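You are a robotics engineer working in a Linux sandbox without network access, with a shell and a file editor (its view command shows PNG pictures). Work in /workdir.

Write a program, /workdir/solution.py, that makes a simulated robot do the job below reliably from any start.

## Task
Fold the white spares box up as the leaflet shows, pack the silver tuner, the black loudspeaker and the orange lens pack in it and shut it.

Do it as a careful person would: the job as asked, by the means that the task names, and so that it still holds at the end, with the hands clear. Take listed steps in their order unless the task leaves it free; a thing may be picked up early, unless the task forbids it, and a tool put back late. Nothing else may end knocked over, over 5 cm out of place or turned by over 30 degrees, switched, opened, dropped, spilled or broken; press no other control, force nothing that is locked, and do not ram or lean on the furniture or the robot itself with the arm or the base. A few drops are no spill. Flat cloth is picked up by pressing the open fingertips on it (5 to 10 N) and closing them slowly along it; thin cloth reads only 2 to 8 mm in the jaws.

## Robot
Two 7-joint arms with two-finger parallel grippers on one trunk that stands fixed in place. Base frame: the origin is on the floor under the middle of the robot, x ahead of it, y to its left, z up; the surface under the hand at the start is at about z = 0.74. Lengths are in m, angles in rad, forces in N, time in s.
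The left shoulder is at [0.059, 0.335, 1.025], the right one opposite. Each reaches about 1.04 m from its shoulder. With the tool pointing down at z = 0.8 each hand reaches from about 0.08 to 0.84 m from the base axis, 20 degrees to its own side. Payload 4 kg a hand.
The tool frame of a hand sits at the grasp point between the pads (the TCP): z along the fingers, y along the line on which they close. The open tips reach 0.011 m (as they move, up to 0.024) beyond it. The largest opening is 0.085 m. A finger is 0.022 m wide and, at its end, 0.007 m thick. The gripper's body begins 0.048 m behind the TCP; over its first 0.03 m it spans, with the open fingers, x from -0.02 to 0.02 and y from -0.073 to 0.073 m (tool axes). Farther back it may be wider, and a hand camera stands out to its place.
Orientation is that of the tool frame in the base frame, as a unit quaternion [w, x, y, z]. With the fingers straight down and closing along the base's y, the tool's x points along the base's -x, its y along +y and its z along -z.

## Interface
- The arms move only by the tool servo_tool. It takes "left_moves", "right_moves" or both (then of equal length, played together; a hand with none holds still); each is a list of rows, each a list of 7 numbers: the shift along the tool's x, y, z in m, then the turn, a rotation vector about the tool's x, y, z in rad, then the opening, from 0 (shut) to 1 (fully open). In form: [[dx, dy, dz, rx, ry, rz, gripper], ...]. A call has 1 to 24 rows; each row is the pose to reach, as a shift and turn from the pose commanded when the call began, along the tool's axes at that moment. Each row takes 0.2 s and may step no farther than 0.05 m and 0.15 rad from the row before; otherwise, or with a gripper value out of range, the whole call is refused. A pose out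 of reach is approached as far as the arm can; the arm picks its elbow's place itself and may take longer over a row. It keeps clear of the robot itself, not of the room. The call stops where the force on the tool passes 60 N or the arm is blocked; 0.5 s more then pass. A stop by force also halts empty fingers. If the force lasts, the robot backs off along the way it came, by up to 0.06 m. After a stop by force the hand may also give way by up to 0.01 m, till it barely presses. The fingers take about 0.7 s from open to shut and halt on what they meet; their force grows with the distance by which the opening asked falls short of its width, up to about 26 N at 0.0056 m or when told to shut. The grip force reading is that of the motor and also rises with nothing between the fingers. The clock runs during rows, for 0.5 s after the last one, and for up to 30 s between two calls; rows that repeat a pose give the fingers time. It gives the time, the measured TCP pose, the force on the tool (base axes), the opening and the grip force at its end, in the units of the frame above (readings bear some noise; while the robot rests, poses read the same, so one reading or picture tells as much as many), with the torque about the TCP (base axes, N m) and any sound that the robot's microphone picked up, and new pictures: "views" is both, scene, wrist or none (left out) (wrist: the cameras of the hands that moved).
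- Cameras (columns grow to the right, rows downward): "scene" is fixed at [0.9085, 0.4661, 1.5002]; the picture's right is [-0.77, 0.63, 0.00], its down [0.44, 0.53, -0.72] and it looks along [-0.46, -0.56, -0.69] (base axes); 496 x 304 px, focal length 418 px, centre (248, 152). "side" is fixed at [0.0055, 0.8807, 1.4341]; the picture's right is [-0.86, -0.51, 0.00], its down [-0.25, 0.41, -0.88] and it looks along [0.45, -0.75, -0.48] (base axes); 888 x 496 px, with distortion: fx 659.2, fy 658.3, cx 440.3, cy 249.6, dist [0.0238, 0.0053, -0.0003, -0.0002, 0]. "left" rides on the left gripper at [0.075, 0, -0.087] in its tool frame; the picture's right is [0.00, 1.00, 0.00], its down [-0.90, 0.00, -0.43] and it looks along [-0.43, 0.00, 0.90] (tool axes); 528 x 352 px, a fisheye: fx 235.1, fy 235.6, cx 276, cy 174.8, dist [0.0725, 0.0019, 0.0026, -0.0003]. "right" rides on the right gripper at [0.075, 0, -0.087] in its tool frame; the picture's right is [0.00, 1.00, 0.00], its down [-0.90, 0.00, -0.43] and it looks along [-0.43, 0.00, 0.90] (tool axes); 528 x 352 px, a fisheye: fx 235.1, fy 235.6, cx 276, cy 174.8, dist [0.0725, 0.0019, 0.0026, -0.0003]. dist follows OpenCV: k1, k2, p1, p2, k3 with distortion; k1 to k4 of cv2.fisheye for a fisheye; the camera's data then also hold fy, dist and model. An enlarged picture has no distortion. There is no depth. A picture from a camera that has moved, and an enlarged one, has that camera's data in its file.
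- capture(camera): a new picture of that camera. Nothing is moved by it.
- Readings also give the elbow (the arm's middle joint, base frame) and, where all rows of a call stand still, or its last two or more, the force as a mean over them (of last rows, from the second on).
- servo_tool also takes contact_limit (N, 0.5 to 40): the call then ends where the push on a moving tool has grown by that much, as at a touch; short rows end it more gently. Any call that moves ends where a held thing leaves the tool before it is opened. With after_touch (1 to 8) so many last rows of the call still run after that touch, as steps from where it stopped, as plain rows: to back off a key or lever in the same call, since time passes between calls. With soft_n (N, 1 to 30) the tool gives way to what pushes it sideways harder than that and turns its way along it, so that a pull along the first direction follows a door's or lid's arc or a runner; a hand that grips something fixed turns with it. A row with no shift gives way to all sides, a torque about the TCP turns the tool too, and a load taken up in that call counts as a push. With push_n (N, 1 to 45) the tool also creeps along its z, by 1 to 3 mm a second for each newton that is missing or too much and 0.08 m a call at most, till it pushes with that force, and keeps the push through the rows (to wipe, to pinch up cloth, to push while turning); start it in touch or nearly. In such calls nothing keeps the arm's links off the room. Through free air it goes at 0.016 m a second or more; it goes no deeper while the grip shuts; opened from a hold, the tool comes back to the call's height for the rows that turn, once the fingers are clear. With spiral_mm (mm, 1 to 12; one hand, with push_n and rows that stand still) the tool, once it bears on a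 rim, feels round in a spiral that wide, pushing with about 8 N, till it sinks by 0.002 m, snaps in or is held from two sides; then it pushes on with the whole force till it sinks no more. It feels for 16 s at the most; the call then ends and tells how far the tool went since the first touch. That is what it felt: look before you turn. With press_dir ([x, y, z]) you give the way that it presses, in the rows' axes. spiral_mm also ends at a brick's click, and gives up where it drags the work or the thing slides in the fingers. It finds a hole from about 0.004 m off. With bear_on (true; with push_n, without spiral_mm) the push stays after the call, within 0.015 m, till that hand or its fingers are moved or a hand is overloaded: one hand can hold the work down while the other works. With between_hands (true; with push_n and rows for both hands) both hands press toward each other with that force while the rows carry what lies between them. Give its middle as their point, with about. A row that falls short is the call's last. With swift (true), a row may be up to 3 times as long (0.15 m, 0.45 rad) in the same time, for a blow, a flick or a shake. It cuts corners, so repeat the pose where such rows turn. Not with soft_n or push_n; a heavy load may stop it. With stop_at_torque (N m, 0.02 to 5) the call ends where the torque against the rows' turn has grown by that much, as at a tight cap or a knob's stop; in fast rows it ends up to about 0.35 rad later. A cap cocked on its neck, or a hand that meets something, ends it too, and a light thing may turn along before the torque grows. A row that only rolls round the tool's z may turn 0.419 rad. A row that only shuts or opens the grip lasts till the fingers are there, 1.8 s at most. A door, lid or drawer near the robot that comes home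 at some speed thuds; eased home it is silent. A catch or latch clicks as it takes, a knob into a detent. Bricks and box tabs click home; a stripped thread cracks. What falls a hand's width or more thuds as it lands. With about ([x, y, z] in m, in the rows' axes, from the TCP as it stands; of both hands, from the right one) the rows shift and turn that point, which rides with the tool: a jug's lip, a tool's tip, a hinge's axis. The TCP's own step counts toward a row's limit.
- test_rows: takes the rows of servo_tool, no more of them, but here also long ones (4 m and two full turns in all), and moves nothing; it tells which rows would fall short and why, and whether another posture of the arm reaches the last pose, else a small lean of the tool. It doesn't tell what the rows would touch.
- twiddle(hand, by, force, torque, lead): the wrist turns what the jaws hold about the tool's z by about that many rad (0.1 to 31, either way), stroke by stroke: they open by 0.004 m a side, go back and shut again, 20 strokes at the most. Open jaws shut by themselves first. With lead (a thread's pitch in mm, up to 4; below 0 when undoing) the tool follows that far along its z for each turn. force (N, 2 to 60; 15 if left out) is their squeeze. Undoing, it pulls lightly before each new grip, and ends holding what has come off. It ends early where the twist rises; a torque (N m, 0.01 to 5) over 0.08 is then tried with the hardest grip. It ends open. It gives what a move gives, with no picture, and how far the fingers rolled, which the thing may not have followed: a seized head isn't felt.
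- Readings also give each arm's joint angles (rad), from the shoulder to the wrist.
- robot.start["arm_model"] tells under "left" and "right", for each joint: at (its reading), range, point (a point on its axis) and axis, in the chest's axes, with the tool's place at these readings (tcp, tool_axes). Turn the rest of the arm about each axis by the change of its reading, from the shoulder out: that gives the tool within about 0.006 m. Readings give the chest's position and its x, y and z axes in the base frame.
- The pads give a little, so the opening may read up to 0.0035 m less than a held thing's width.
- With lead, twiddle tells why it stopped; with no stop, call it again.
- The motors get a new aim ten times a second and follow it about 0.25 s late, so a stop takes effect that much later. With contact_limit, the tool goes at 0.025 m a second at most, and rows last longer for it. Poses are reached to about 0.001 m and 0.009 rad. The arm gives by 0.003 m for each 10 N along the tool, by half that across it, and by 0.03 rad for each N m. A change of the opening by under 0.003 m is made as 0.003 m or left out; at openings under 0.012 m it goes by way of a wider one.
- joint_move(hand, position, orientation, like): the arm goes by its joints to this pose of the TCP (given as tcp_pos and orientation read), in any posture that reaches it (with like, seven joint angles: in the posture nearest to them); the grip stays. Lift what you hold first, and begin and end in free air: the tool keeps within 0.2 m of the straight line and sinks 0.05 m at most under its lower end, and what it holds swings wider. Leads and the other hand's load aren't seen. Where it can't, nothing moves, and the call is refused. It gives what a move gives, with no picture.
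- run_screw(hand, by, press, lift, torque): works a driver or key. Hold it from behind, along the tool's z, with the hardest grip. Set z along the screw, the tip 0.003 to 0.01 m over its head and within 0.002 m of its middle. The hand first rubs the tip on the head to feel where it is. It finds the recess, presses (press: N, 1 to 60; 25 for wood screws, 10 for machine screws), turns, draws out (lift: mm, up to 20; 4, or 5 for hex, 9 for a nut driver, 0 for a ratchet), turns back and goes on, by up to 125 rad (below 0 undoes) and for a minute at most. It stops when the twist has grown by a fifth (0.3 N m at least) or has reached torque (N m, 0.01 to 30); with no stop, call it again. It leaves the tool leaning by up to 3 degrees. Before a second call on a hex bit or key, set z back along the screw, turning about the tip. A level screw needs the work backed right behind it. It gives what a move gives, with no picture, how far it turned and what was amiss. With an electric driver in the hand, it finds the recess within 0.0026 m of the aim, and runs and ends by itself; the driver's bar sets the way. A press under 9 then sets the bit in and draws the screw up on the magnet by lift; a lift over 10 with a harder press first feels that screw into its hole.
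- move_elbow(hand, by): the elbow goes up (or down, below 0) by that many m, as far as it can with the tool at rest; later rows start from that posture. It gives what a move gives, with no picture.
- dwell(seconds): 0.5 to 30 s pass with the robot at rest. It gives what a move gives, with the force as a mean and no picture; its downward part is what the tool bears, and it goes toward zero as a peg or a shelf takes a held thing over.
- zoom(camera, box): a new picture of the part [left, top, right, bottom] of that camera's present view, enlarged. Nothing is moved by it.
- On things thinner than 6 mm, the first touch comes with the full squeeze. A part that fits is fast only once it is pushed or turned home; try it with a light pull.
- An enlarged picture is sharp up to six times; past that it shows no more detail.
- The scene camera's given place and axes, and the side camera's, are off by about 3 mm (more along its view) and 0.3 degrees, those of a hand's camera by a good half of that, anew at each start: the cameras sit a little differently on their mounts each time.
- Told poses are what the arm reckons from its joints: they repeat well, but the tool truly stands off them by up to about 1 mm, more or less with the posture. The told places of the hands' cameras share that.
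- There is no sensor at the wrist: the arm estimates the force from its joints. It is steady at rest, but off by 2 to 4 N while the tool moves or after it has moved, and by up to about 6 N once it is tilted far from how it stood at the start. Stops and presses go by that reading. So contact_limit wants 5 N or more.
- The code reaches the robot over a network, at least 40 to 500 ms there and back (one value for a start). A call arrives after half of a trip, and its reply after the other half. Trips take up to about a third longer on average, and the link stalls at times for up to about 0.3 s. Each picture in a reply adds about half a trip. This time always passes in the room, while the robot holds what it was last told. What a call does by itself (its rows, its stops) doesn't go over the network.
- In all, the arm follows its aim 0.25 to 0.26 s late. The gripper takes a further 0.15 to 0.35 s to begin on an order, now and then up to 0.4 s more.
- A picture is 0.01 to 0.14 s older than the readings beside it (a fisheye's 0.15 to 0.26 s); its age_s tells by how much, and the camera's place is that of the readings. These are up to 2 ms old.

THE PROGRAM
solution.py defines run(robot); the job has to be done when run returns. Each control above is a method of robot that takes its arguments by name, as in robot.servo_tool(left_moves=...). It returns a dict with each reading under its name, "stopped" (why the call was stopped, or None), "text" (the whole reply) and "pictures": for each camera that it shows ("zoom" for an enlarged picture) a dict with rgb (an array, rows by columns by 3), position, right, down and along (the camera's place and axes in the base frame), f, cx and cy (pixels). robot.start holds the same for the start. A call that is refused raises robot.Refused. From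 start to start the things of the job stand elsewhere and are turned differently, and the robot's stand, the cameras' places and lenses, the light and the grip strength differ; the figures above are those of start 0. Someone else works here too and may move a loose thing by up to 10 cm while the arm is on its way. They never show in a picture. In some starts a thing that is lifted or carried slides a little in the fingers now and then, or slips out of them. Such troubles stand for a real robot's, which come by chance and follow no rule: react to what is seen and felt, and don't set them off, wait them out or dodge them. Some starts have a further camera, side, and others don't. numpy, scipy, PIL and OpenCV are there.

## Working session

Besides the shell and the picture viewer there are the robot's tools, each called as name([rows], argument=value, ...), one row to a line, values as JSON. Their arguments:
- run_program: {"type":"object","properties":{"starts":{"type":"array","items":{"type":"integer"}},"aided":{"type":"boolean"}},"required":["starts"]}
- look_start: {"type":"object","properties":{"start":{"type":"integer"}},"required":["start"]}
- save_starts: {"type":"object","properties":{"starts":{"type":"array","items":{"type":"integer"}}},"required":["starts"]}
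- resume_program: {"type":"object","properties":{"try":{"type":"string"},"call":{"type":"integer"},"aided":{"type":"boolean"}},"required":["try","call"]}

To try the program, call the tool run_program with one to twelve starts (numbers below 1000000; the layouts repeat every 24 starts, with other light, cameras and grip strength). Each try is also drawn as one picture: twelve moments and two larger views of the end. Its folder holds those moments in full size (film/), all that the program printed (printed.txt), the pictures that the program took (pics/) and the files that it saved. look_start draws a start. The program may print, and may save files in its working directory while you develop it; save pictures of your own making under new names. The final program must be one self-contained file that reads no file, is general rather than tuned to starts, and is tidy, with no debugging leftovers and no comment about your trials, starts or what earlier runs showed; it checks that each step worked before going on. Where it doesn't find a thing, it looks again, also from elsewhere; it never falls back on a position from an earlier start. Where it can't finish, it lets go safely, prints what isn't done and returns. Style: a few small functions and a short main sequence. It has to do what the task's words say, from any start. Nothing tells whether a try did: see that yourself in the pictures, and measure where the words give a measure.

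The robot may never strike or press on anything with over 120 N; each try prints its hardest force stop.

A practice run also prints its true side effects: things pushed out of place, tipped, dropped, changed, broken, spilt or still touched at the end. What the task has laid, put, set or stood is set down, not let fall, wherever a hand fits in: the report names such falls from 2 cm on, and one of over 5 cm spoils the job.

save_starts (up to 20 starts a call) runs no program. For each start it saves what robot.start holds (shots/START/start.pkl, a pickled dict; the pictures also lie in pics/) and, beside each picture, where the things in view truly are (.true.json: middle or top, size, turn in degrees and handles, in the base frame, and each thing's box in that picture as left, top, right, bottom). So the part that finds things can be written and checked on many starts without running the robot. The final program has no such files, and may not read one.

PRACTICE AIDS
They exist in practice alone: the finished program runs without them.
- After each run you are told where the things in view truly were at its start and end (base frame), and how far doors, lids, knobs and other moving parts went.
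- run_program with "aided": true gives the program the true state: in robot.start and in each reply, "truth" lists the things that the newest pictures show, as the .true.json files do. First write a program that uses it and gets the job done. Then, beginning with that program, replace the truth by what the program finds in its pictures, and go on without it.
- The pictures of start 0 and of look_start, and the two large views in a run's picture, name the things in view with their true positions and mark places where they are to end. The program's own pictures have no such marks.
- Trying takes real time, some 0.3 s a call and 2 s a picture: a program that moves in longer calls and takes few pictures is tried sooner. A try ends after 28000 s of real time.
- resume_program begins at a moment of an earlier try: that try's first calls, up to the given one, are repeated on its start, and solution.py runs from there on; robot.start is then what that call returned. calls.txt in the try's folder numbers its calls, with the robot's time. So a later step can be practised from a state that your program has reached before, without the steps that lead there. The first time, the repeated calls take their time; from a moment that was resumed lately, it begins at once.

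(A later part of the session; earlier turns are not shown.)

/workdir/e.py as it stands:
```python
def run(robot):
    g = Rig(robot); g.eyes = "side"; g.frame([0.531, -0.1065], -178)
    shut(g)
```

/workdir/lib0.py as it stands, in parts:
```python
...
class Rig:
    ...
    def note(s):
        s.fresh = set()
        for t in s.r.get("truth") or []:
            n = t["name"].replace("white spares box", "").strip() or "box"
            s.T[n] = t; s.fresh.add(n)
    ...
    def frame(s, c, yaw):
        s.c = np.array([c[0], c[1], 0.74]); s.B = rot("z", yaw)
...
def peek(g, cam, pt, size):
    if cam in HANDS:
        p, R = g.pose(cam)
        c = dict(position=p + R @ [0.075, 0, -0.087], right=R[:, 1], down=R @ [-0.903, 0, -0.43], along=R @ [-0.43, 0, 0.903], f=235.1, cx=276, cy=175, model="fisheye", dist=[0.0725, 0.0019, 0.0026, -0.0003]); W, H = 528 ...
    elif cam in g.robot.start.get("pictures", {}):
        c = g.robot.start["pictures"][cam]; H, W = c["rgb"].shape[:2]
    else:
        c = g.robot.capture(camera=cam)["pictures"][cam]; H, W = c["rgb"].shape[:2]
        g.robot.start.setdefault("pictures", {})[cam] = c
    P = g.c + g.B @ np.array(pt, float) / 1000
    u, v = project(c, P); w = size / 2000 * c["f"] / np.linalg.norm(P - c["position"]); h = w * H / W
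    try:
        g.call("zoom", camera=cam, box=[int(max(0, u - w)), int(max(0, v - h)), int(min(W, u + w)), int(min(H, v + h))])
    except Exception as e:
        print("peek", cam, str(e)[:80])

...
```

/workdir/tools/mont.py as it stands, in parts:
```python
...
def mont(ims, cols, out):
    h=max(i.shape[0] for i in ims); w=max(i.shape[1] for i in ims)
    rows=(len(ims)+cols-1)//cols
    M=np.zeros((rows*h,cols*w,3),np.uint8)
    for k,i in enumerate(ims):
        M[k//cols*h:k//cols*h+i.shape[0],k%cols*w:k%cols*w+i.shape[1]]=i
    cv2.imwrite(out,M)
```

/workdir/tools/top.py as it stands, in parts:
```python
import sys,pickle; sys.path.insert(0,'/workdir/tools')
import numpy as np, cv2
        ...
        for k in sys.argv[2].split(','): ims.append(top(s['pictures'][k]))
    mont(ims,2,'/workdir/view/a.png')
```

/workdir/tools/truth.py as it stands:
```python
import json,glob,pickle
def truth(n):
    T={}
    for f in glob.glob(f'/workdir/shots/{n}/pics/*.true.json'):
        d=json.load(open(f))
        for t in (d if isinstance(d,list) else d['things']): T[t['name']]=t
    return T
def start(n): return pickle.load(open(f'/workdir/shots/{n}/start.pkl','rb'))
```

```bash
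mkdir -p /workdir/src && cd /workdir
cat > src/p1_arms.py <<'E'
"""Folds the spares box, packs it and shuts it.

Lengths are in mm and angles in degrees; heights count from the table top.
The box's frame lies in the middle of its base: +y points to the lid, -y to the
front, and +x to the side that faces the robot once the box is squared up.
A pose is [tip x, y, z, camera's bearing, lean x, lean y, opening].
"""
import re

import cv2
import numpy as np
from scipy.spatial.transform import Rotation

TABLE = np.array([0, 0, 740.0])
UP = np.array([0, 0, 1.0])
HANDS = ("left", "right")
SHOULDER = {"left": np.array([59, 335, 285.0]), "right": np.array([59, -335, 285.0])}
WRIST_STOP = {"left": 145, "right": 215}
WRIST_BACK, WRIST_REACH = 334, 722
OPEN = 85
TIP_CORNERS = np.array([[x, y, 0.0] for x in (-11, 11) for y in (-7, 7)])


class Trouble(Exception):
    """A move did not go as meant; the step may be tried again."""


class Unfinished(Exception):
    """A step could not be done."""


# ---------------------------------------------------------------- geometry

def cos(angle):
    return np.cos(np.radians(angle))


def sin(angle):
    return np.sin(np.radians(angle))


def unit(bearing):
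    return np.array([cos(bearing), sin(bearing), 0.0])


def turn(axis, angle):
    return Rotation.from_rotvec(np.asarray(axis, float) * angle, degrees=True).as_matrix()


def wrap(angle, period=360):
    return (angle + period / 2) % period - period / 2


def stance(camera, lean=0, towards=0):
    """A hand with its camera at one bearing and its wrist leaning towards another."""
    return np.array([camera, *lean * unit(towards)[:2]])


def tool_axes(held):
    camera, lean_x, lean_y = held
    return turn([-lean_y, lean_x, 0], 1) @ turn(UP, camera) @ np.diag([1, -1, -1])


def stance_of(axes):
    up = -axes[:, 2]
    lean = np.degrees(np.arccos(np.clip(up[2], -1, 1)))
    towards = np.degrees(np.arctan2(up[1], up[0]))
    camera = turn(unit(towards + 90), -lean) @ axes[:, 0]
    return stance(np.degrees(np.arctan2(camera[1], camera[0])), lean, towards)


def tip_length(opening):
    """How far the fingertips reach beyond the TCP."""
    return np.sqrt(57.15 ** 2 - (opening / 2 - 4.9) ** 2) - 32.6


def raised(pose, height):
    return np.array([*pose[:2], max(pose[2], height), *pose[3:]])


class Place:
    """A frame on the table."""

    def __init__(self, x=0.0, y=0.0, yaw=0.0):
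        self.x, self.y, self.yaw = x, y, yaw

    def world(self, points):
        return np.asarray(points, float) @ turn(UP, self.yaw).T + [self.x, self.y, 0]

    def local(self, points):
        return (np.asarray(points, float) - [self.x, self.y, 0]) @ turn(UP, self.yaw)

    def pose(self, tip, held, opening=0):
        lean = turn(UP, self.yaw)[:2, :2] @ held[1:]
        return np.array([*self.world(tip), held[0] + self.yaw, *lean, opening])

    def touch(self, point, held, push=-UP):
        """The pose in which shut fingertips, going along push, meet the point with their leading edge."""
        corners = TIP_CORNERS @ tool_axes(held).T
        lead = np.exp(corners @ push)
        return self.pose(point - lead @ corners / lead.sum(), held)


WORLD = Place()


# ---------------------------------------------------------------- arms

class Arms:
    def __init__(self, robot):
        self.robot, self.reading, self.sounds = robot, robot.start, ""
        self.aim = {hand: self.measured(hand, self.width(hand)) for hand in HANDS}

    def width(self, hand):
        return min(OPEN, self.reading[hand + "_gripper_width"] * 1000)

    def force(self, hand):
        return np.array(self.reading[hand + "_contact_force"])

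    def measured(self, hand, opening=None):
        opening = self.aim[hand][6] if opening is None else opening
        axes = Rotation.from_quat(np.roll(self.reading[hand + "_orientation"], -1)).as_matrix()
        tcp = np.array(self.reading[hand + "_tcp_pos"]) * 1000 - TABLE
        return self.unwound(hand, [*tcp + axes[:, 2] * tip_length(opening), *stance_of(axes), opening])

    def tip(self, hand):
        return self.measured(hand)[:3]

    @staticmethod
    def unwound(hand, pose):
        """The same pose, with the bearing counted from the stop of that wrist."""
        pose = np.array(pose, float)
        pose[3] = (pose[3] - WRIST_STOP[hand]) % 360 + WRIST_STOP[hand]
        return pose

    @staticmethod
    def span(hand, pose):
        return np.linalg.norm(pose[:3] - tool_axes(pose[3:6])[:, 2] * WRIST_BACK - SHOULDER[hand])

    def eased(self, hand, pose):
        """The pose, leaning towards the shoulder as far as the arm needs to reach it."""
        pose = self.unwound(hand, pose)
        home = (SHOULDER[hand] - pose[:3])[:2]
        for _ in range(100):
            if self.span(hand, pose) <= WRIST_REACH:
                break
            pose[4:6] += 0.5 * home / np.linalg.norm(home)
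        return pose

    def rows(self, ways, step):
        """The poses of the ways, cut into steps that the arms take together."""
        last, rows = {hand: self.aim[hand] for hand in ways}, []
        for i in range(max(map(len, ways.values()))):
            goal = {hand: self.eased(hand, way[min(i, len(way) - 1)]) for hand, way in ways.items()}
            gaps = [goal[hand] - last[hand] for hand in ways]
            count = int(max(max(np.linalg.norm(gap[:3]) / step, np.linalg.norm(gap[3:6]) / 7) for gap in gaps)) + 1
            for share in np.arange(1, count + 1) / count:
                rows.append({hand: (last[hand] + (goal[hand] - last[hand]) * share, goal[hand][6]) for hand in ways})
            last = goal
        return rows

    def relative(self, hand, pose, opening):
        """A pose as a row of servo_tool."""
        aim = self.aim[hand]
        base, axes = tool_axes(aim[3:6]), tool_axes(pose[3:6])
        shift = pose[:3] - axes[:, 2] * tip_length(pose[6]) - aim[:3] + base[:, 2] * tip_length(aim[6])
        spin = Rotation.from_matrix(base.T @ axes).as_rotvec()
        return [float(value) for value in (*shift @ base / 1000, *spin, opening / OPEN)]

    def move(self, step=32, carrying=False, **ways):
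        """Takes one hand or both through lists of poses, at most step mm in a row."""
        rows = self.rows(ways, step)
        while rows:
            part = rows[:24]
            moves = {hand + "_moves": [self.relative(hand, *row[hand]) for row in part] for hand in part[0]}
            self.reading = self.robot.servo_tool(**moves)
            text, stopped = self.reading["text"], self.reading["stopped"]
            self.sounds += " ".join(re.findall(r"heard.*", text))
            if not stopped and "out of reach" not in text:
                self.aim.update({hand: pose for hand, (pose, _) in part[-1].items()})
                rows = rows[24:]
                continue
            done = max(0, int((re.findall(r"row (\d+)", text) or [1])[0]) - 1)
            before = {hand: (pose, pose[6]) for hand, pose in self.aim.items()}
            self.aim = {hand: self.measured(hand, {**before, **rows[min(done, len(rows) - 1)]}[hand][1]) for hand in HANDS}
            if carrying or "left the tool" not in (stopped or ""):
                raise Trouble(stopped or "a pose is out of reach")
            rows = [{**before, **row} for row in rows[min(done, len(rows) - 1):]]

    def seek(self, hand, pose, limit=30, tries=3):
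        """Makes up for the give of the arm, until the tip is at the pose or the force at the limit."""
        for _ in range(tries):
            error = pose[:3] - self.tip(hand)
            if np.linalg.norm(error) < 1.2 or np.linalg.norm(self.force(hand)) > limit:
                return
            self.move(**{hand: [self.aim[hand] + [*error, 0, 0, 0, 0]] * 2})

    def over(self, hand, pose, height=85):
        """A way to the pose that keeps the tip at that height or above."""
        way = [raised(self.aim[hand], height), raised(pose, height), pose]
        return way[int(self.aim[hand][2] >= height):len(way) - int(pose[2] >= height)]

    def wait(self, seconds):
        self.reading = self.robot.dwell(seconds=seconds)

    def bulk(self):
        """Balls (centre, radius) that cover both arms."""
        balls = []
        for hand in HANDS:
            pose = self.measured(hand, self.width(hand))
            tip, axes, jaw = pose[:3], tool_axes(pose[3:6]), pose[6] / 2
            parts = [((0, side * (jaw + out), -back), size) for side in (-1, 1)
                     for out, back, size in ((3, 8, 15), (8, 25, 17), (14, 45, 20))]
            parts += [((0, side * (30 + jaw / 2), -70), 27) for side in (-1, 0, 1)]
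            parts += [((0, 0, -back), 50) for back in range(110, 340, 35)]
            parts += [((70, 0, -115), 40), ((55, 0, -185), 55)]
            balls += [(tip + axes @ offset, size) for offset, size in parts]
            elbow = np.array(self.reading[hand + "_elbow"]) * 1000 - TABLE
            balls += [(centre, 60) for centre in np.linspace(tip - axes[:, 2] * WRIST_BACK, elbow, 8)]
        return balls


E
cat > src/p2_sight.py <<'E'
# ---------------------------------------------------------------- the box and the things

def mirrored(outline):
    return outline + [(-x, y) for x, y in reversed(outline)]


# name: parent, a point of the crease, bearing away from the crease, outline on the flat blank
PANELS = {
    "base": (None, (0, 0), 0, mirrored([(86.5, -81.5), (86.5, 81.5)])),
    "front wall": ("base", (0, -81.5), -90, mirrored([(88, -81.5), (88, -130.5)])),
    "wall top": ("front wall", (0, -130.5), -90, mirrored([(86, -130.5), (85, -137.4)])),
    "inner wall": ("wall top", (0, -137.4), -90,
                   mirrored([(84, -137.4), (81, -183.5), (63, -183.5), (61, -188.7), (33, -188.7), (31, -183.5)])),
    "back wall": ("base", (0, 81.5), 90, mirrored([(87, 81.5), (87, 130.5)])),
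    "lid": ("back wall", (0, 130.5), 90, mirrored([(83.5, 130.5), (83.5, 283.6)])),
    "flap": ("lid", (0, 283.6), 90, mirrored([(78, 283.6), (66, 324)])),
}
SIGN = {"near": 1, "far": -1}
for side, sign in SIGN.items():
    for name, parent, crease, bearing, outline in (
            ("side", "base", (86.5, 0), 0, [(86.5, -80), (135.7, -80), (135.7, 80), (86.5, 80)]),
            ("front ear", side + " side", (0, -78.3), -90,
             [(89.5, -78.3), (134, -78.3), (134, -119), (124, -139), (89.5, -139)]),
            ("back ear", side + " side", (0, 78.3), 90,
             [(89.5, 78.3), (134.5, 78.3), (134.5, 115), (124, 135), (89.5, 135)]),
            ("wing", "lid", (82, 0), 0,
             [(82, 138), (90, 140), (100, 145), (112, 158), (124, 180), (124, 260), (82, 276)])):
        PANELS[f"{side} {name}"] = (parent, (sign * crease[0], crease[1]), 90 + sign * (bearing - 90),
                                    [(sign * x, y) for x, y in outline])
HALF_CARD = 1.4

# name: length, width, height; where it goes in the box and the bearing of its length there
THINGS = {
    "silver tuner": ((64, 38, 17), (-38, 24), 0),
    "black loudspeaker": ((70, 32, 19), (37, 24), 0),
    "orange lens pack": ((56, 40, 20), (0, -31), 90),
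}


def folded(angles):
    """For each panel, the map from the flat blank to the box's frame."""
    maps = {None: (np.eye(3), UP * HALF_CARD)}
    for name, (parent, crease, bearing, _) in PANELS.items():
        (outer, shift), point = maps[parent], np.array([*crease, 0.0])
        own = turn(unit(bearing - 90), angles[name]) if angles.get(name) else np.eye(3)
        maps[name] = (outer @ own, outer @ (point - own @ point) + shift)
    return maps


def on_panel(name, point, angles):
    """A point of the blank (z counts from the middle of the card) in the box's frame."""
    axes, shift = folded(angles)[name]
    return axes @ point + shift


def place_of(state):
    return Place(state["x"], state["y"], state["yaw"])


def box_faces(state):
    maps, place = folded(state), place_of(state)
    spin, origin = turn(UP, place.yaw), place.world([0, 0, 0])
    return [(outline @ maps[name][0][:, :2].T + maps[name][1]) @ spin.T + origin
            for name, (*_, outline) in PANELS.items()]


def block_faces(state, size):
    corners = place_of(state).world(np.array([[x, y, z] for x in (-0.5, 0.5) for y in (-0.5, 0.5) for z in (0, 1)]) * size)
    return [corners[list(face)] for face in ((1, 3, 7, 5), (0, 1, 3, 2), (4, 5, 7, 6), (0, 1, 5, 4), (2, 3, 7, 6))]


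# ---------------------------------------------------------------- sight

class View:
    """A hand camera's picture, laid out on a patch of the table's plane."""

    def __init__(self, picture, balls, low, high, cell):
        self.eye = np.array(picture["position"]) * 1000 - TABLE
        self.low, self.cell = np.array(low, float), cell
        self.x, self.y = np.meshgrid(*(np.arange(a, b, cell, dtype=np.float32) for a, b in zip(low, high)))
        rays = (np.dstack([self.x, self.y, 0 * self.x]) - self.eye).astype(np.float32)
        rays /= np.linalg.norm(rays, axis=2, keepdims=True)
        right, down, along = (rays @ np.float32(picture[axis]) for axis in ("right", "down", "along"))
        off_axis = np.arccos(np.clip(along, -1, 1 - 1e-7))
        bent = off_axis * (1 + sum(k * off_axis ** (2 * n + 2) for n, k in enumerate(picture["dist"]))) / np.sin(off_axis)
        u, v = picture["cx"] + picture["f"] * bent * right, picture["cy"] + picture["fy"] * bent * down
        rows, columns = picture["rgb"].shape[:2]
        self.rgb = cv2.remap(picture["rgb"].astype(np.float32), np.float32(u), np.float32(v), cv2.INTER_LINEAR) + 1
        self.seen = (u > 1) & (u < columns - 2) & (v > 1) & (v < rows - 2) & (off_axis < 1.02)
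        for centre, radius in balls:
            distance = np.linalg.norm(centre - self.eye)
            if distance > radius + 12:
                self.seen &= rays @ np.float32(centre - self.eye) < np.sqrt(distance ** 2 - radius ** 2)
        self.red, self.blue = self.rgb[..., 0], np.log(self.rgb[..., 2] / self.rgb[..., 0])
        lit = self.seen & (self.rgb[..., 2] > 60)
        if lit.sum() < 500:
            raise Trouble("the table is out of sight")
        table = lit & (abs(self.blue - np.percentile(self.blue[lit], 88)) < 0.07)
        self.warmth = np.median(self.blue[table]) - self.blue
        self.light = self.red / np.median(self.red[table])

    def foreign(self):
        """+1 where the colour is not the table's, -1 where it is."""
        return np.clip(np.maximum((self.warmth - 0.14) / 0.07, (self.red - 218) / 15), -1, 1)

    def card(self, edge):
        """+1 where there is white card, -1 where there is table or floor, 0 where neither shows."""
        on_table = np.minimum(self.foreign(), np.clip((self.light - 0.5) / 0.2, 0, 1))
        off_table = np.clip((self.light - 0.95) / 0.15, -1, 1)
        return np.where(self.x > edge + 3, on_table, off_table) * self.seen

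    def outline(self, faces):
        """The cells that the faces hide from the camera."""
        mask = np.zeros(self.x.shape, np.uint8)
        for face in faces:
            ground = self.eye[:2] + (face[:, :2] - self.eye[:2]) * self.eye[2] / np.maximum(self.eye[2] - face[:, 2:], 20)
            cv2.fillPoly(mask, [np.int32((ground - self.low) / self.cell * 16)], 1, shift=4)
        return mask

    def fit(self, evidence, faces, state, steps):
        """Changes the entries of the state named in steps till the faces cover the evidence best."""
        def score(trial):
            mask = self.outline(faces(trial))
            return cv2.mean(evidence, mask)[0] * cv2.countNonZero(mask)

        evidence, best = np.float32(evidence), None
        for scale in (1, 1 / 2, 1 / 4, 1 / 8, 1 / 16):
            best, better = score(state), True
            while better:
                better = False
                for key, sense in ((key, sense) for key in steps for sense in (1, -1)):
                    trial = {**state, key: state[key] + sense * scale * steps[key]}
                    value = score(trial)
                    if value > best + 2:
                        state, best, better = trial, value, True
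        return state, best

    def agreement(self, evidence, faces):
        """How well the rim of the faces' outline parts evidence inside from none outside: 1 at best."""
        mask = self.outline(faces)
        brush = np.ones((int(12 / self.cell) | 1,) * 2, np.uint8)
        inside, outside = (mask > cv2.erode(mask, brush)) & self.seen, (cv2.dilate(mask, brush) > mask) & self.seen
        if min(inside.sum(), outside.sum()) * self.cell ** 2 < 300:
            return 0.0
        return float(evidence[inside].mean() - evidence[outside].mean()) / 2


def table_edge(views):
    """The x of the table's near edge."""
    blue = sum(((view.foreign() < -0.5) & view.seen & (view.light > 0.5)).sum(axis=0) for view in views)
    seen = sum(view.seen.sum(axis=0) for view in views)
    share = blue / np.maximum(seen, 30)
    reach = int(20 / views[0].cell)
    rise = np.convolve(share, [1] * reach + [-1] * reach, "same")
    return float(views[0].x[0, np.argmax(rise)] - views[0].cell / 2)


def likely_places(view, evidence, faces, state, yaws):
    """The state moved to where the faces cover the evidence best, at each yaw, with its score."""
    found, evidence = [], np.float32(evidence)
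    for yaw in yaws:
        trial = {**state, "x": float(view.x.mean()), "y": float(view.y.mean()), "yaw": yaw}
        mask = view.outline(faces(trial))
        rim = cv2.dilate(mask, np.ones((int(40 / view.cell) | 1,) * 2, np.uint8))
        pattern = np.float32(2.0 * mask - rim)
        scores = cv2.filter2D(evidence, -1, pattern, borderType=cv2.BORDER_CONSTANT)
        best = np.unravel_index(np.argmax(scores), scores.shape)
        found.append((scores[best], {**trial, "x": float(view.x[best]), "y": float(view.y[best])}))
    return [state for _, state in sorted(found, key=lambda pair: -pair[0])]


E
cat > tools/t1.py <<'E'
import sys,time; sys.path.insert(0,'/workdir/tools')
from truth import *; from mont import mont
exec(open('/workdir/src/p1_arms.py').read()+open('/workdir/src/p2_sight.py').read())
class R: pass
ims=[]
for n in eval(sys.argv[1]):
    r=R(); r.start=start(n); T=truth(n); a=Arms(r); b=T['white spares box']; t0=time.time()
    views=[View(r.start['pictures'][h],a.bulk(),(150,-800),(1000,450),4) for h in HANDS]
    edge=table_edge(views)
    ev=np.clip(sum(v.card(edge) for v in views),-1,1)
    flat={k:0 for k in PANELS}
    s=likely_places(views[1],ev,box_faces,flat,range(0,360,6))[0]; t1=time.time()
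    out=f"{n} edge {edge:.0f} coarse {s['x']-b['centre'][0]*1000:.0f} {s['y']-b['centre'][1]*1000:.0f} {wrap(s['yaw']-b['yaw']):.0f} |"
    for h in HANDS:
        P=np.vstack(box_faces(s)); v=View(r.start['pictures'][h],a.bulk(),P.min(0)[:2]-50,P.max(0)[:2]+50,0.7)
        e=v.card(edge); f,_=v.fit(e,box_faces,s,dict(x=4,y=4,yaw=2))
        out+=f" {h} {f['x']-b['centre'][0]*1000:.1f} {f['y']-b['centre'][1]*1000:.1f} {wrap(f['yaw']-b['yaw']):.1f} q{v.agreement(e,box_faces(f)):.2f}"
    print(out,f"t {t1-t0:.1f} {time.time()-t1:.1f}")
    ims.append(cv2.resize(np.uint8(127+127*ev).T[::-1,::-1],None,fx=1.2,fy=1.2)[...,None].repeat(3,2))
mont(ims,4,'/workdir/view/a.png')
E
python3 tools/t1.py "range(24)"
```

```text
0 edge 396 coarse 3 -1 -1 | left 0.5 -3.0 0.8 q0.49 right -2.0 0.0 0.0 q0.57 t 0.4 0.2
1 edge 396 coarse 4 1 -1 | left 1.0 -0.5 0.5 q0.62 right 0.5 0.5 -0.2 q0.79 t 0.4 0.4
2 edge 348 coarse 1 -2 -2 | left 0.5 4.5 0.0 q0.75 right -1.0 -3.5 0.0 q0.61 t 0.5 0.3
3 edge 340 coarse 0 -5 -2 | left -5.0 -5.5 -0.2 q0.68 right 1.5 -1.8 -0.1 q0.67 t 0.5 0.2
4 edge 348 coarse 0 -2 -2 | left 1.2 2.2 0.0 q0.65 right -1.0 -2.0 0.0 q0.74 t 0.5 0.3
5 edge 344 coarse 3 -4 -3 | left 1.5 -1.5 -0.2 q0.42 right -3.2 -0.5 -0.5 q0.83 t 0.5 0.3
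6 edge 296 coarse -1 -5 0 | left -0.2 -4.0 0.5 q0.62 right -2.5 -4.0 0.2 q0.69 t 0.5 0.3
7 edge 344 coarse -1 0 2 | left 0.5 -1.0 0.0 q0.58 right -5.0 -1.5 0.0 q0.72 t 0.4 0.3
8 edge 348 coarse -3 -3 3 | left -1.0 4.0 0.5 q0.77 right 1.0 -0.5 0.0 q0.66 t 0.4 0.2
9 edge 396 coarse -5 2 0 | left -7.2 3.2 0.2 q0.80 right -1.5 -2.0 0.5 q0.67 t 0.5 0.2
10 edge 396 coarse -1 -5 2 | left -1.0 -3.0 0.0 q0.64 right -0.5 -2.0 0.0 q0.76 t 0.5 0.2
11 edge 392 coarse 1 -5 -3 | left -1.0 2.0 0.5 q0.56 right -4.5 -3.0 -0.2 q0.62 t 0.5 0.3
12 edge 296 coarse 1 -5 0 | left 2.8 -1.0 0.0 q0.53 right -1.0 -5.0 0.0 q0.68 t 0.4 0.2
13 edge 348 coarse -3 -3 0 | left -2.5 3.5 1.0 q0.67 right -1.0 -5.0 0.5 q0.78 t 0.5 0.2
14 edge 448 coarse 2 -3 -2 | left -3.0 -1.2 -0.5 q0.71 right 2.0 -0.5 -0.5 q0.51 t 0.3 0.2
15 edge 344 coarse 1 -1 -1 | left -1.0 0.2 -0.5 q0.61 right 0.0 0.0 -0.2 q0.74 t 0.4 0.2
16 edge 448 coarse 0 -5 0 | left -0.2 -3.0 1.0 q0.51 right 0.8 -1.5 0.0 q0.86 t 0.5 0.3
17 edge 444 coarse -1 3 -2 | left -3.0 3.8 0.4 q0.78 right -1.8 0.8 0.4 q0.76 t 0.4 0.4
18 edge 396 coarse -1 -3 0 | left 1.0 0.5 0.0 q0.67 right -3.5 -0.8 0.5 q0.55 t 0.4 0.3
19 edge 496 coarse 5 -1 -2 | left 2.8 0.0 0.5 q0.59 right -2.5 3.0 0.2 q0.51 t 0.5 0.2
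20 edge 396 coarse -1 0 -1 | left -0.5 -3.0 0.5 q0.56 right -3.5 -1.0 0.5 q0.55 t 0.5 0.3
21 edge 348 coarse 1 -4 -2 | left -5.0 -1.8 0.8 q0.59 right -0.5 -2.0 0.5 q0.71 t 0.4 0.3
22 edge 444 coarse 2 -7 -2 | left 2.5 0.8 0.0 q0.68 right -1.8 -7.0 -0.5 q0.57 t 0.4 0.3
23 edge 444 coarse -2 -4 3 | left -0.5 -5.5 1.0 q0.57 right -4.0 0.8 0.5 q0.65 t 0.5 0.2
```

```bash
cd /workdir && cat > tools/t2.py <<'E'
import sys,time; sys.path.insert(0,'/workdir/tools')
from truth import *; from mont import mont
exec(open('/workdir/src/p1_arms.py').read()+open('/workdir/src/p2_sight.py').read())
class R: pass
ims=[]
for n in eval(sys.argv[1]):
    r=R(); r.start=start(n); T=truth(n); a=Arms(r); b=T['white spares box']
    views=[View(r.start['pictures'][h],a.bulk(),(150,-800),(1000,450),4) for h in HANDS]
    edge=table_edge(views); s=dict(x=b['centre'][0]*1000,y=b['centre'][1]*1000,yaw=b['yaw'])
    P=np.vstack(box_faces(s)); v=View(r.start['pictures']['right'],a.bulk(),P.min(0)[:2]-50,P.max(0)[:2]+50,0.7)
    e=v.card(edge); f,_=v.fit(e,box_faces,s,dict(x=4,y=4,yaw=2))
    im=np.uint8(127+127*e)[...,None].repeat(3,2); m=v.outline(box_faces(f)); im[m>cv2.erode(m,np.ones((3,3)))]=(0,0,255)
    ims.append(cv2.resize(np.ascontiguousarray(im.transpose(1,0,2)[::-1,::-1]),None,fx=0.8,fy=0.8,interpolation=cv2.INTER_AREA))
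mont(ims,2,'/workdir/view/a.png')
E
python3 tools/t2.py "(0,14,19,22)"
```

```text
(no output)
```

View /workdir/view/a.png

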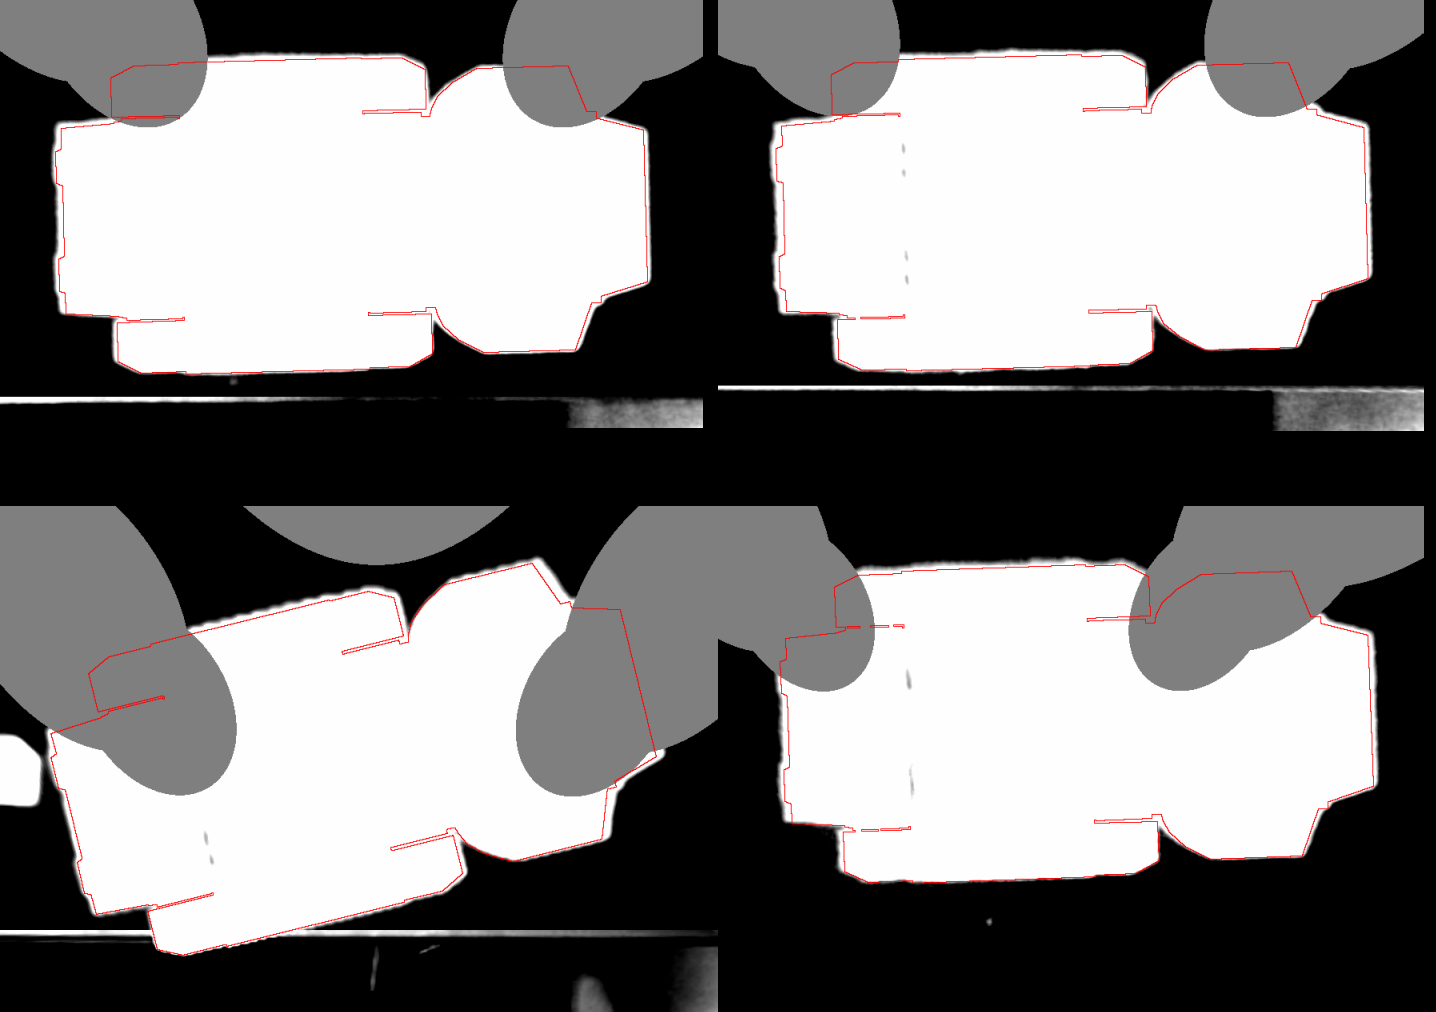

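```bash
cd /workdir && python3 - <<'E'
import sys; sys.path.insert(0,'tools')
from truth import *
exec(open('src/p1_arms.py').read()+open('src/p2_sight.py').read())
class R: pass
np.set_printoptions(linewidth=200,precision=2,suppress=True)
for n in (0,8,11,14,22,23):
    r=R(); r.start=start(n); T=truth(n); a=Arms(r); b=T['white spares box']
    s=dict(x=b['centre'][0]*1000,y=b['centre'][1]*1000,yaw=b['yaw'])
    P=np.vstack(box_faces(s)); v=View(r.start['pictures']['right'],a.bulk(),P.min(0)[:2]-50,P.max(0)[:2]+50,0.7)
    pl=place_of(s)
    for nm,line in (('flap',lambda t,u:(u,324+t,0)),('far',lambda t,u:(-135.7-t,u,0))):
        ts=np.arange(-8,11,2.0); pts=pl.world([[line(t,u) for t in ts] for u in range(-30,30,2)])
        ij=((pts[...,:2]-v.low)/v.cell).astype(np.float32)
        c=cv2.remap(v.rgb,ij[...,0],ij[...,1],cv2.INTER_LINEAR).mean(0)
        print(n,nm,'R',c[:,0].astype(int),'B-R',(c[:,2]-c[:,0]).astype(int))
E
```

```text
0 flap R [228 228 227 221 201 168 132 111 104 103] B-R [-15 -15 -13  -9   0  11  24  34  41  45]
0 far R [241 239 233 218 194 164 142 130 126 126] B-R [-4 -2  0  6 14 23 32 39 43 44]
8 flap R [197 197 197 197 196 190 169 134 106  96] B-R [-34 -34 -34 -34 -31 -25 -17  -6   3  10]
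8 far R [200 200 200 199 192 171 141 125 123 123] B-R [-15 -14 -14 -13 -10  -3   4  11  15  16]
11 flap R [252 254 254 252 252 253 248 217 149 118] B-R [-16 -16 -16 -17 -17 -15  -9   3  23  39]
11 far R [255 254 253 252 239 201 169 156 153 152] B-R [ 0  0  1  2 11 27 38 46 51 53]
14 flap R [221 220 219 219 219 214 187 142 116 111] B-R [-11 -11 -11 -10  -7  -1   7  18  27  34]
14 far R [223 223 222 223 222 218 205 183 156 139] B-R [ 0  0  1  1  2  5 10 18 25 32]
22 flap R [255 255 255 255 255 255 254 245 217 177] B-R [-12 -13 -14 -14 -14 -14 -13  -9  -1   9]
22 far R [254 254 254 252 240 212 180 163 158 158] B-R [ 0  0  0  2  8 16 23 29 33 35]
23 flap R [233 234 233 230 221 202 177 154 140 136] B-R [-1 -2 -2  0  2  7 13 19 25 28]
23 far R [231 229 224 215 202 189 178 170 165 163] B-R [ 3  4  6 10 13 17 21 25 27 28]
```

```bash
cd /workdir && python3 - <<'E'
s=open('src/p2_sight.py').read()
s=s.replace('''        return np.where(self.x > edge + 3, on_table, off_table) * self.seen
''','''        return self.sharpened(np.where(self.x > edge + 4, on_table, off_table) * self.seen)

    def sharpened(self, rough):
        """Rough evidence, with its borders moved to halfway between the colours on either side."""
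        def brush(size):
            return cv2.getStructuringElement(cv2.MORPH_ELLIPSE, (int(size / self.cell) | 1,) * 2)

        def nearby(core):
            size = (int(16 / self.cell) | 1,) * 2
            weight = cv2.blur(np.float32(core), size)
            return cv2.blur(self.rgb * core[..., None], size) / np.maximum(weight, 1e-6)[..., None], weight > 0.02

        inside, outside = cv2.erode(np.uint8(rough > 0.3), brush(10)), cv2.erode(np.uint8(rough < -0.3), brush(4))
        (front, has_front), (back, has_back) = nearby(inside), nearby(outside)
        contrast = (front - back) * COLOUR_WEIGHTS
        share = ((self.rgb - back) * contrast).sum(axis=2) / np.maximum(((front - back) * contrast).sum(axis=2), 1)
        border = has_front & has_back & (inside == 0) & self.seen & (rough != 0)
        return np.where(border, np.clip(2 * share - 1, -1, 1), rough)
''')
s=s.replace("HALF_CARD = 1.4\n","HALF_CARD = 1.4\nCOLOUR_WEIGHTS = np.float32([1, 0.3, 0.3])\n")
open('src/p2_sight.py','w').write(s)
s=open('tools/t1.py').read()
s=s.replace('''q{v.agreement(e,box_faces(f)):.2f}"''','''q{v.agreement(e,box_faces(f)):.2f}"
        m=v.outline(box_faces(f)); m=cv2.morphologyEx(m,cv2.MORPH_CLOSE,np.ones((9,9))); rim=(cv2.dilate(m,np.ones((3,3)))>cv2.erode(m,np.ones((3,3))))&v.seen; out+=f" b{e[rim].mean():.2f}"''')
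open('tools/t1.py','w').write(s)
E
python3 tools/t1.py "range(24)"; python3 tools/t2.py "(0,14,19,22)"
```

```text
0 edge 396 coarse -1 -1 -1 | left -0.5 -6.0 0.0 q0.63 b0.31 right -0.5 0.0 0.0 q0.69 b0.13 t 0.5 0.4
1 edge 396 coarse 4 -3 -1 | left 3.5 -1.8 0.0 q0.77 b0.07 right 1.0 0.0 -0.5 q0.78 b0.20 t 0.5 0.5
2 edge 348 coarse 1 -2 -2 | left 0.2 2.0 -0.5 q0.72 b-0.20 right -1.0 -3.5 0.0 q0.71 b0.45 t 0.5 0.3
3 edge 340 coarse 0 -5 -2 | left -4.5 -4.8 0.0 q0.71 b-0.10 right 2.0 -1.0 -0.1 q0.74 b0.12 t 0.4 0.3
4 edge 348 coarse 0 -2 -2 | left 1.8 0.5 -0.8 q0.75 b-0.14 right -0.8 -2.0 -0.2 q0.77 b-0.11 t 0.5 0.4
5 edge 344 coarse 3 -4 -3 | left 3.0 -4.0 -0.8 q0.60 b0.50 right -2.8 0.2 -0.5 q0.77 b-0.31 t 0.4 0.4
6 edge 296 coarse -1 -5 0 | left -0.2 -6.0 0.2 q0.70 b0.17 right -1.2 -3.0 0.0 q0.72 b0.27 t 0.5 0.3
7 edge 344 coarse -1 0 2 | left 0.0 -3.0 -0.5 q0.70 b0.23 right -4.2 -1.5 -0.5 q0.76 b0.39 t 0.4 0.4
8 edge 348 coarse -3 -3 3 | left -1.5 2.0 0.0 q0.80 b0.05 right 1.0 -0.5 0.0 q0.76 b0.17 t 0.4 0.3
9 edge 396 coarse -5 2 0 | left -7.5 2.0 0.5 q0.78 b-0.26 right -1.5 -1.5 0.5 q0.74 b0.21 t 0.4 0.3
10 edge 396 coarse -1 -5 2 | left -0.5 -5.5 -0.2 q0.73 b0.23 right 0.5 -2.0 -0.2 q0.78 b0.04 t 0.5 0.4
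11 edge 392 coarse 1 -5 -3 | left -0.2 -1.2 -0.2 q0.72 b0.15 right -3.0 -3.0 -0.2 q0.74 b0.46 t 0.4 0.5
12 edge 296 coarse 1 -5 0 | left 2.0 -4.5 0.0 q0.67 b0.31 right -1.8 -3.8 0.0 q0.79 b0.03 t 0.4 0.4
13 edge 348 coarse -3 -3 0 | left -2.8 1.0 0.4 q0.78 b-0.03 right -1.0 -4.0 0.5 q0.77 b-0.30 t 0.4 0.4
14 edge 448 coarse 2 -3 -2 | left -2.0 -2.8 -0.6 q0.73 b-0.10 right 2.8 -0.5 -0.5 q0.64 b0.49 t 0.5 0.3
15 edge 344 coarse 1 -1 -1 | left -1.2 0.2 -0.4 q0.61 b0.29 right 0.2 0.0 -0.2 q0.76 b0.16 t 0.5 0.3
16 edge 448 coarse 0 -5 0 | left -0.5 -5.5 0.0 q0.62 b0.53 right 1.0 -0.8 0.0 q0.81 b-0.47 t 0.5 0.4
17 edge 444 coarse -1 3 -2 | left -1.5 2.8 0.5 q0.74 b-0.57 right -0.8 0.8 0.2 q0.78 b0.16 t 0.5 0.5
18 edge 396 coarse -1 -3 0 | left -0.5 -3.0 -0.1 q0.76 b0.09 right -3.5 -1.8 0.5 q0.69 b0.42 t 0.5 0.3
19 edge 496 coarse 5 -1 -2 | left 3.5 -2.2 0.1 q0.68 b0.17 right -0.5 2.5 0.0 q0.59 b0.60 t 0.3 0.3
20 edge 396 coarse -1 -4 -1 | left 1.8 -4.0 0.8 q0.68 b0.41 right -2.8 -1.5 0.5 q0.65 b0.74 t 0.5 0.5
21 edge 348 coarse 1 0 -2 | left -4.0 -2.0 0.5 q0.72 b-0.14 right 0.5 -2.5 0.2 q0.77 b-0.24 t 0.5 0.4
22 edge 444 coarse 2 -3 -2 | left 3.2 -1.2 -0.2 q0.73 b-0.01 right -1.0 -4.2 -0.5 q0.65 b0.40 t 0.4 0.4
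23 edge 444 coarse -2 -4 3 | left 1.0 -9.0 1.0 q0.67 b0.42 right -3.2 0.2 0.5 q0.68 b0.07 t 0.5 0.4
```

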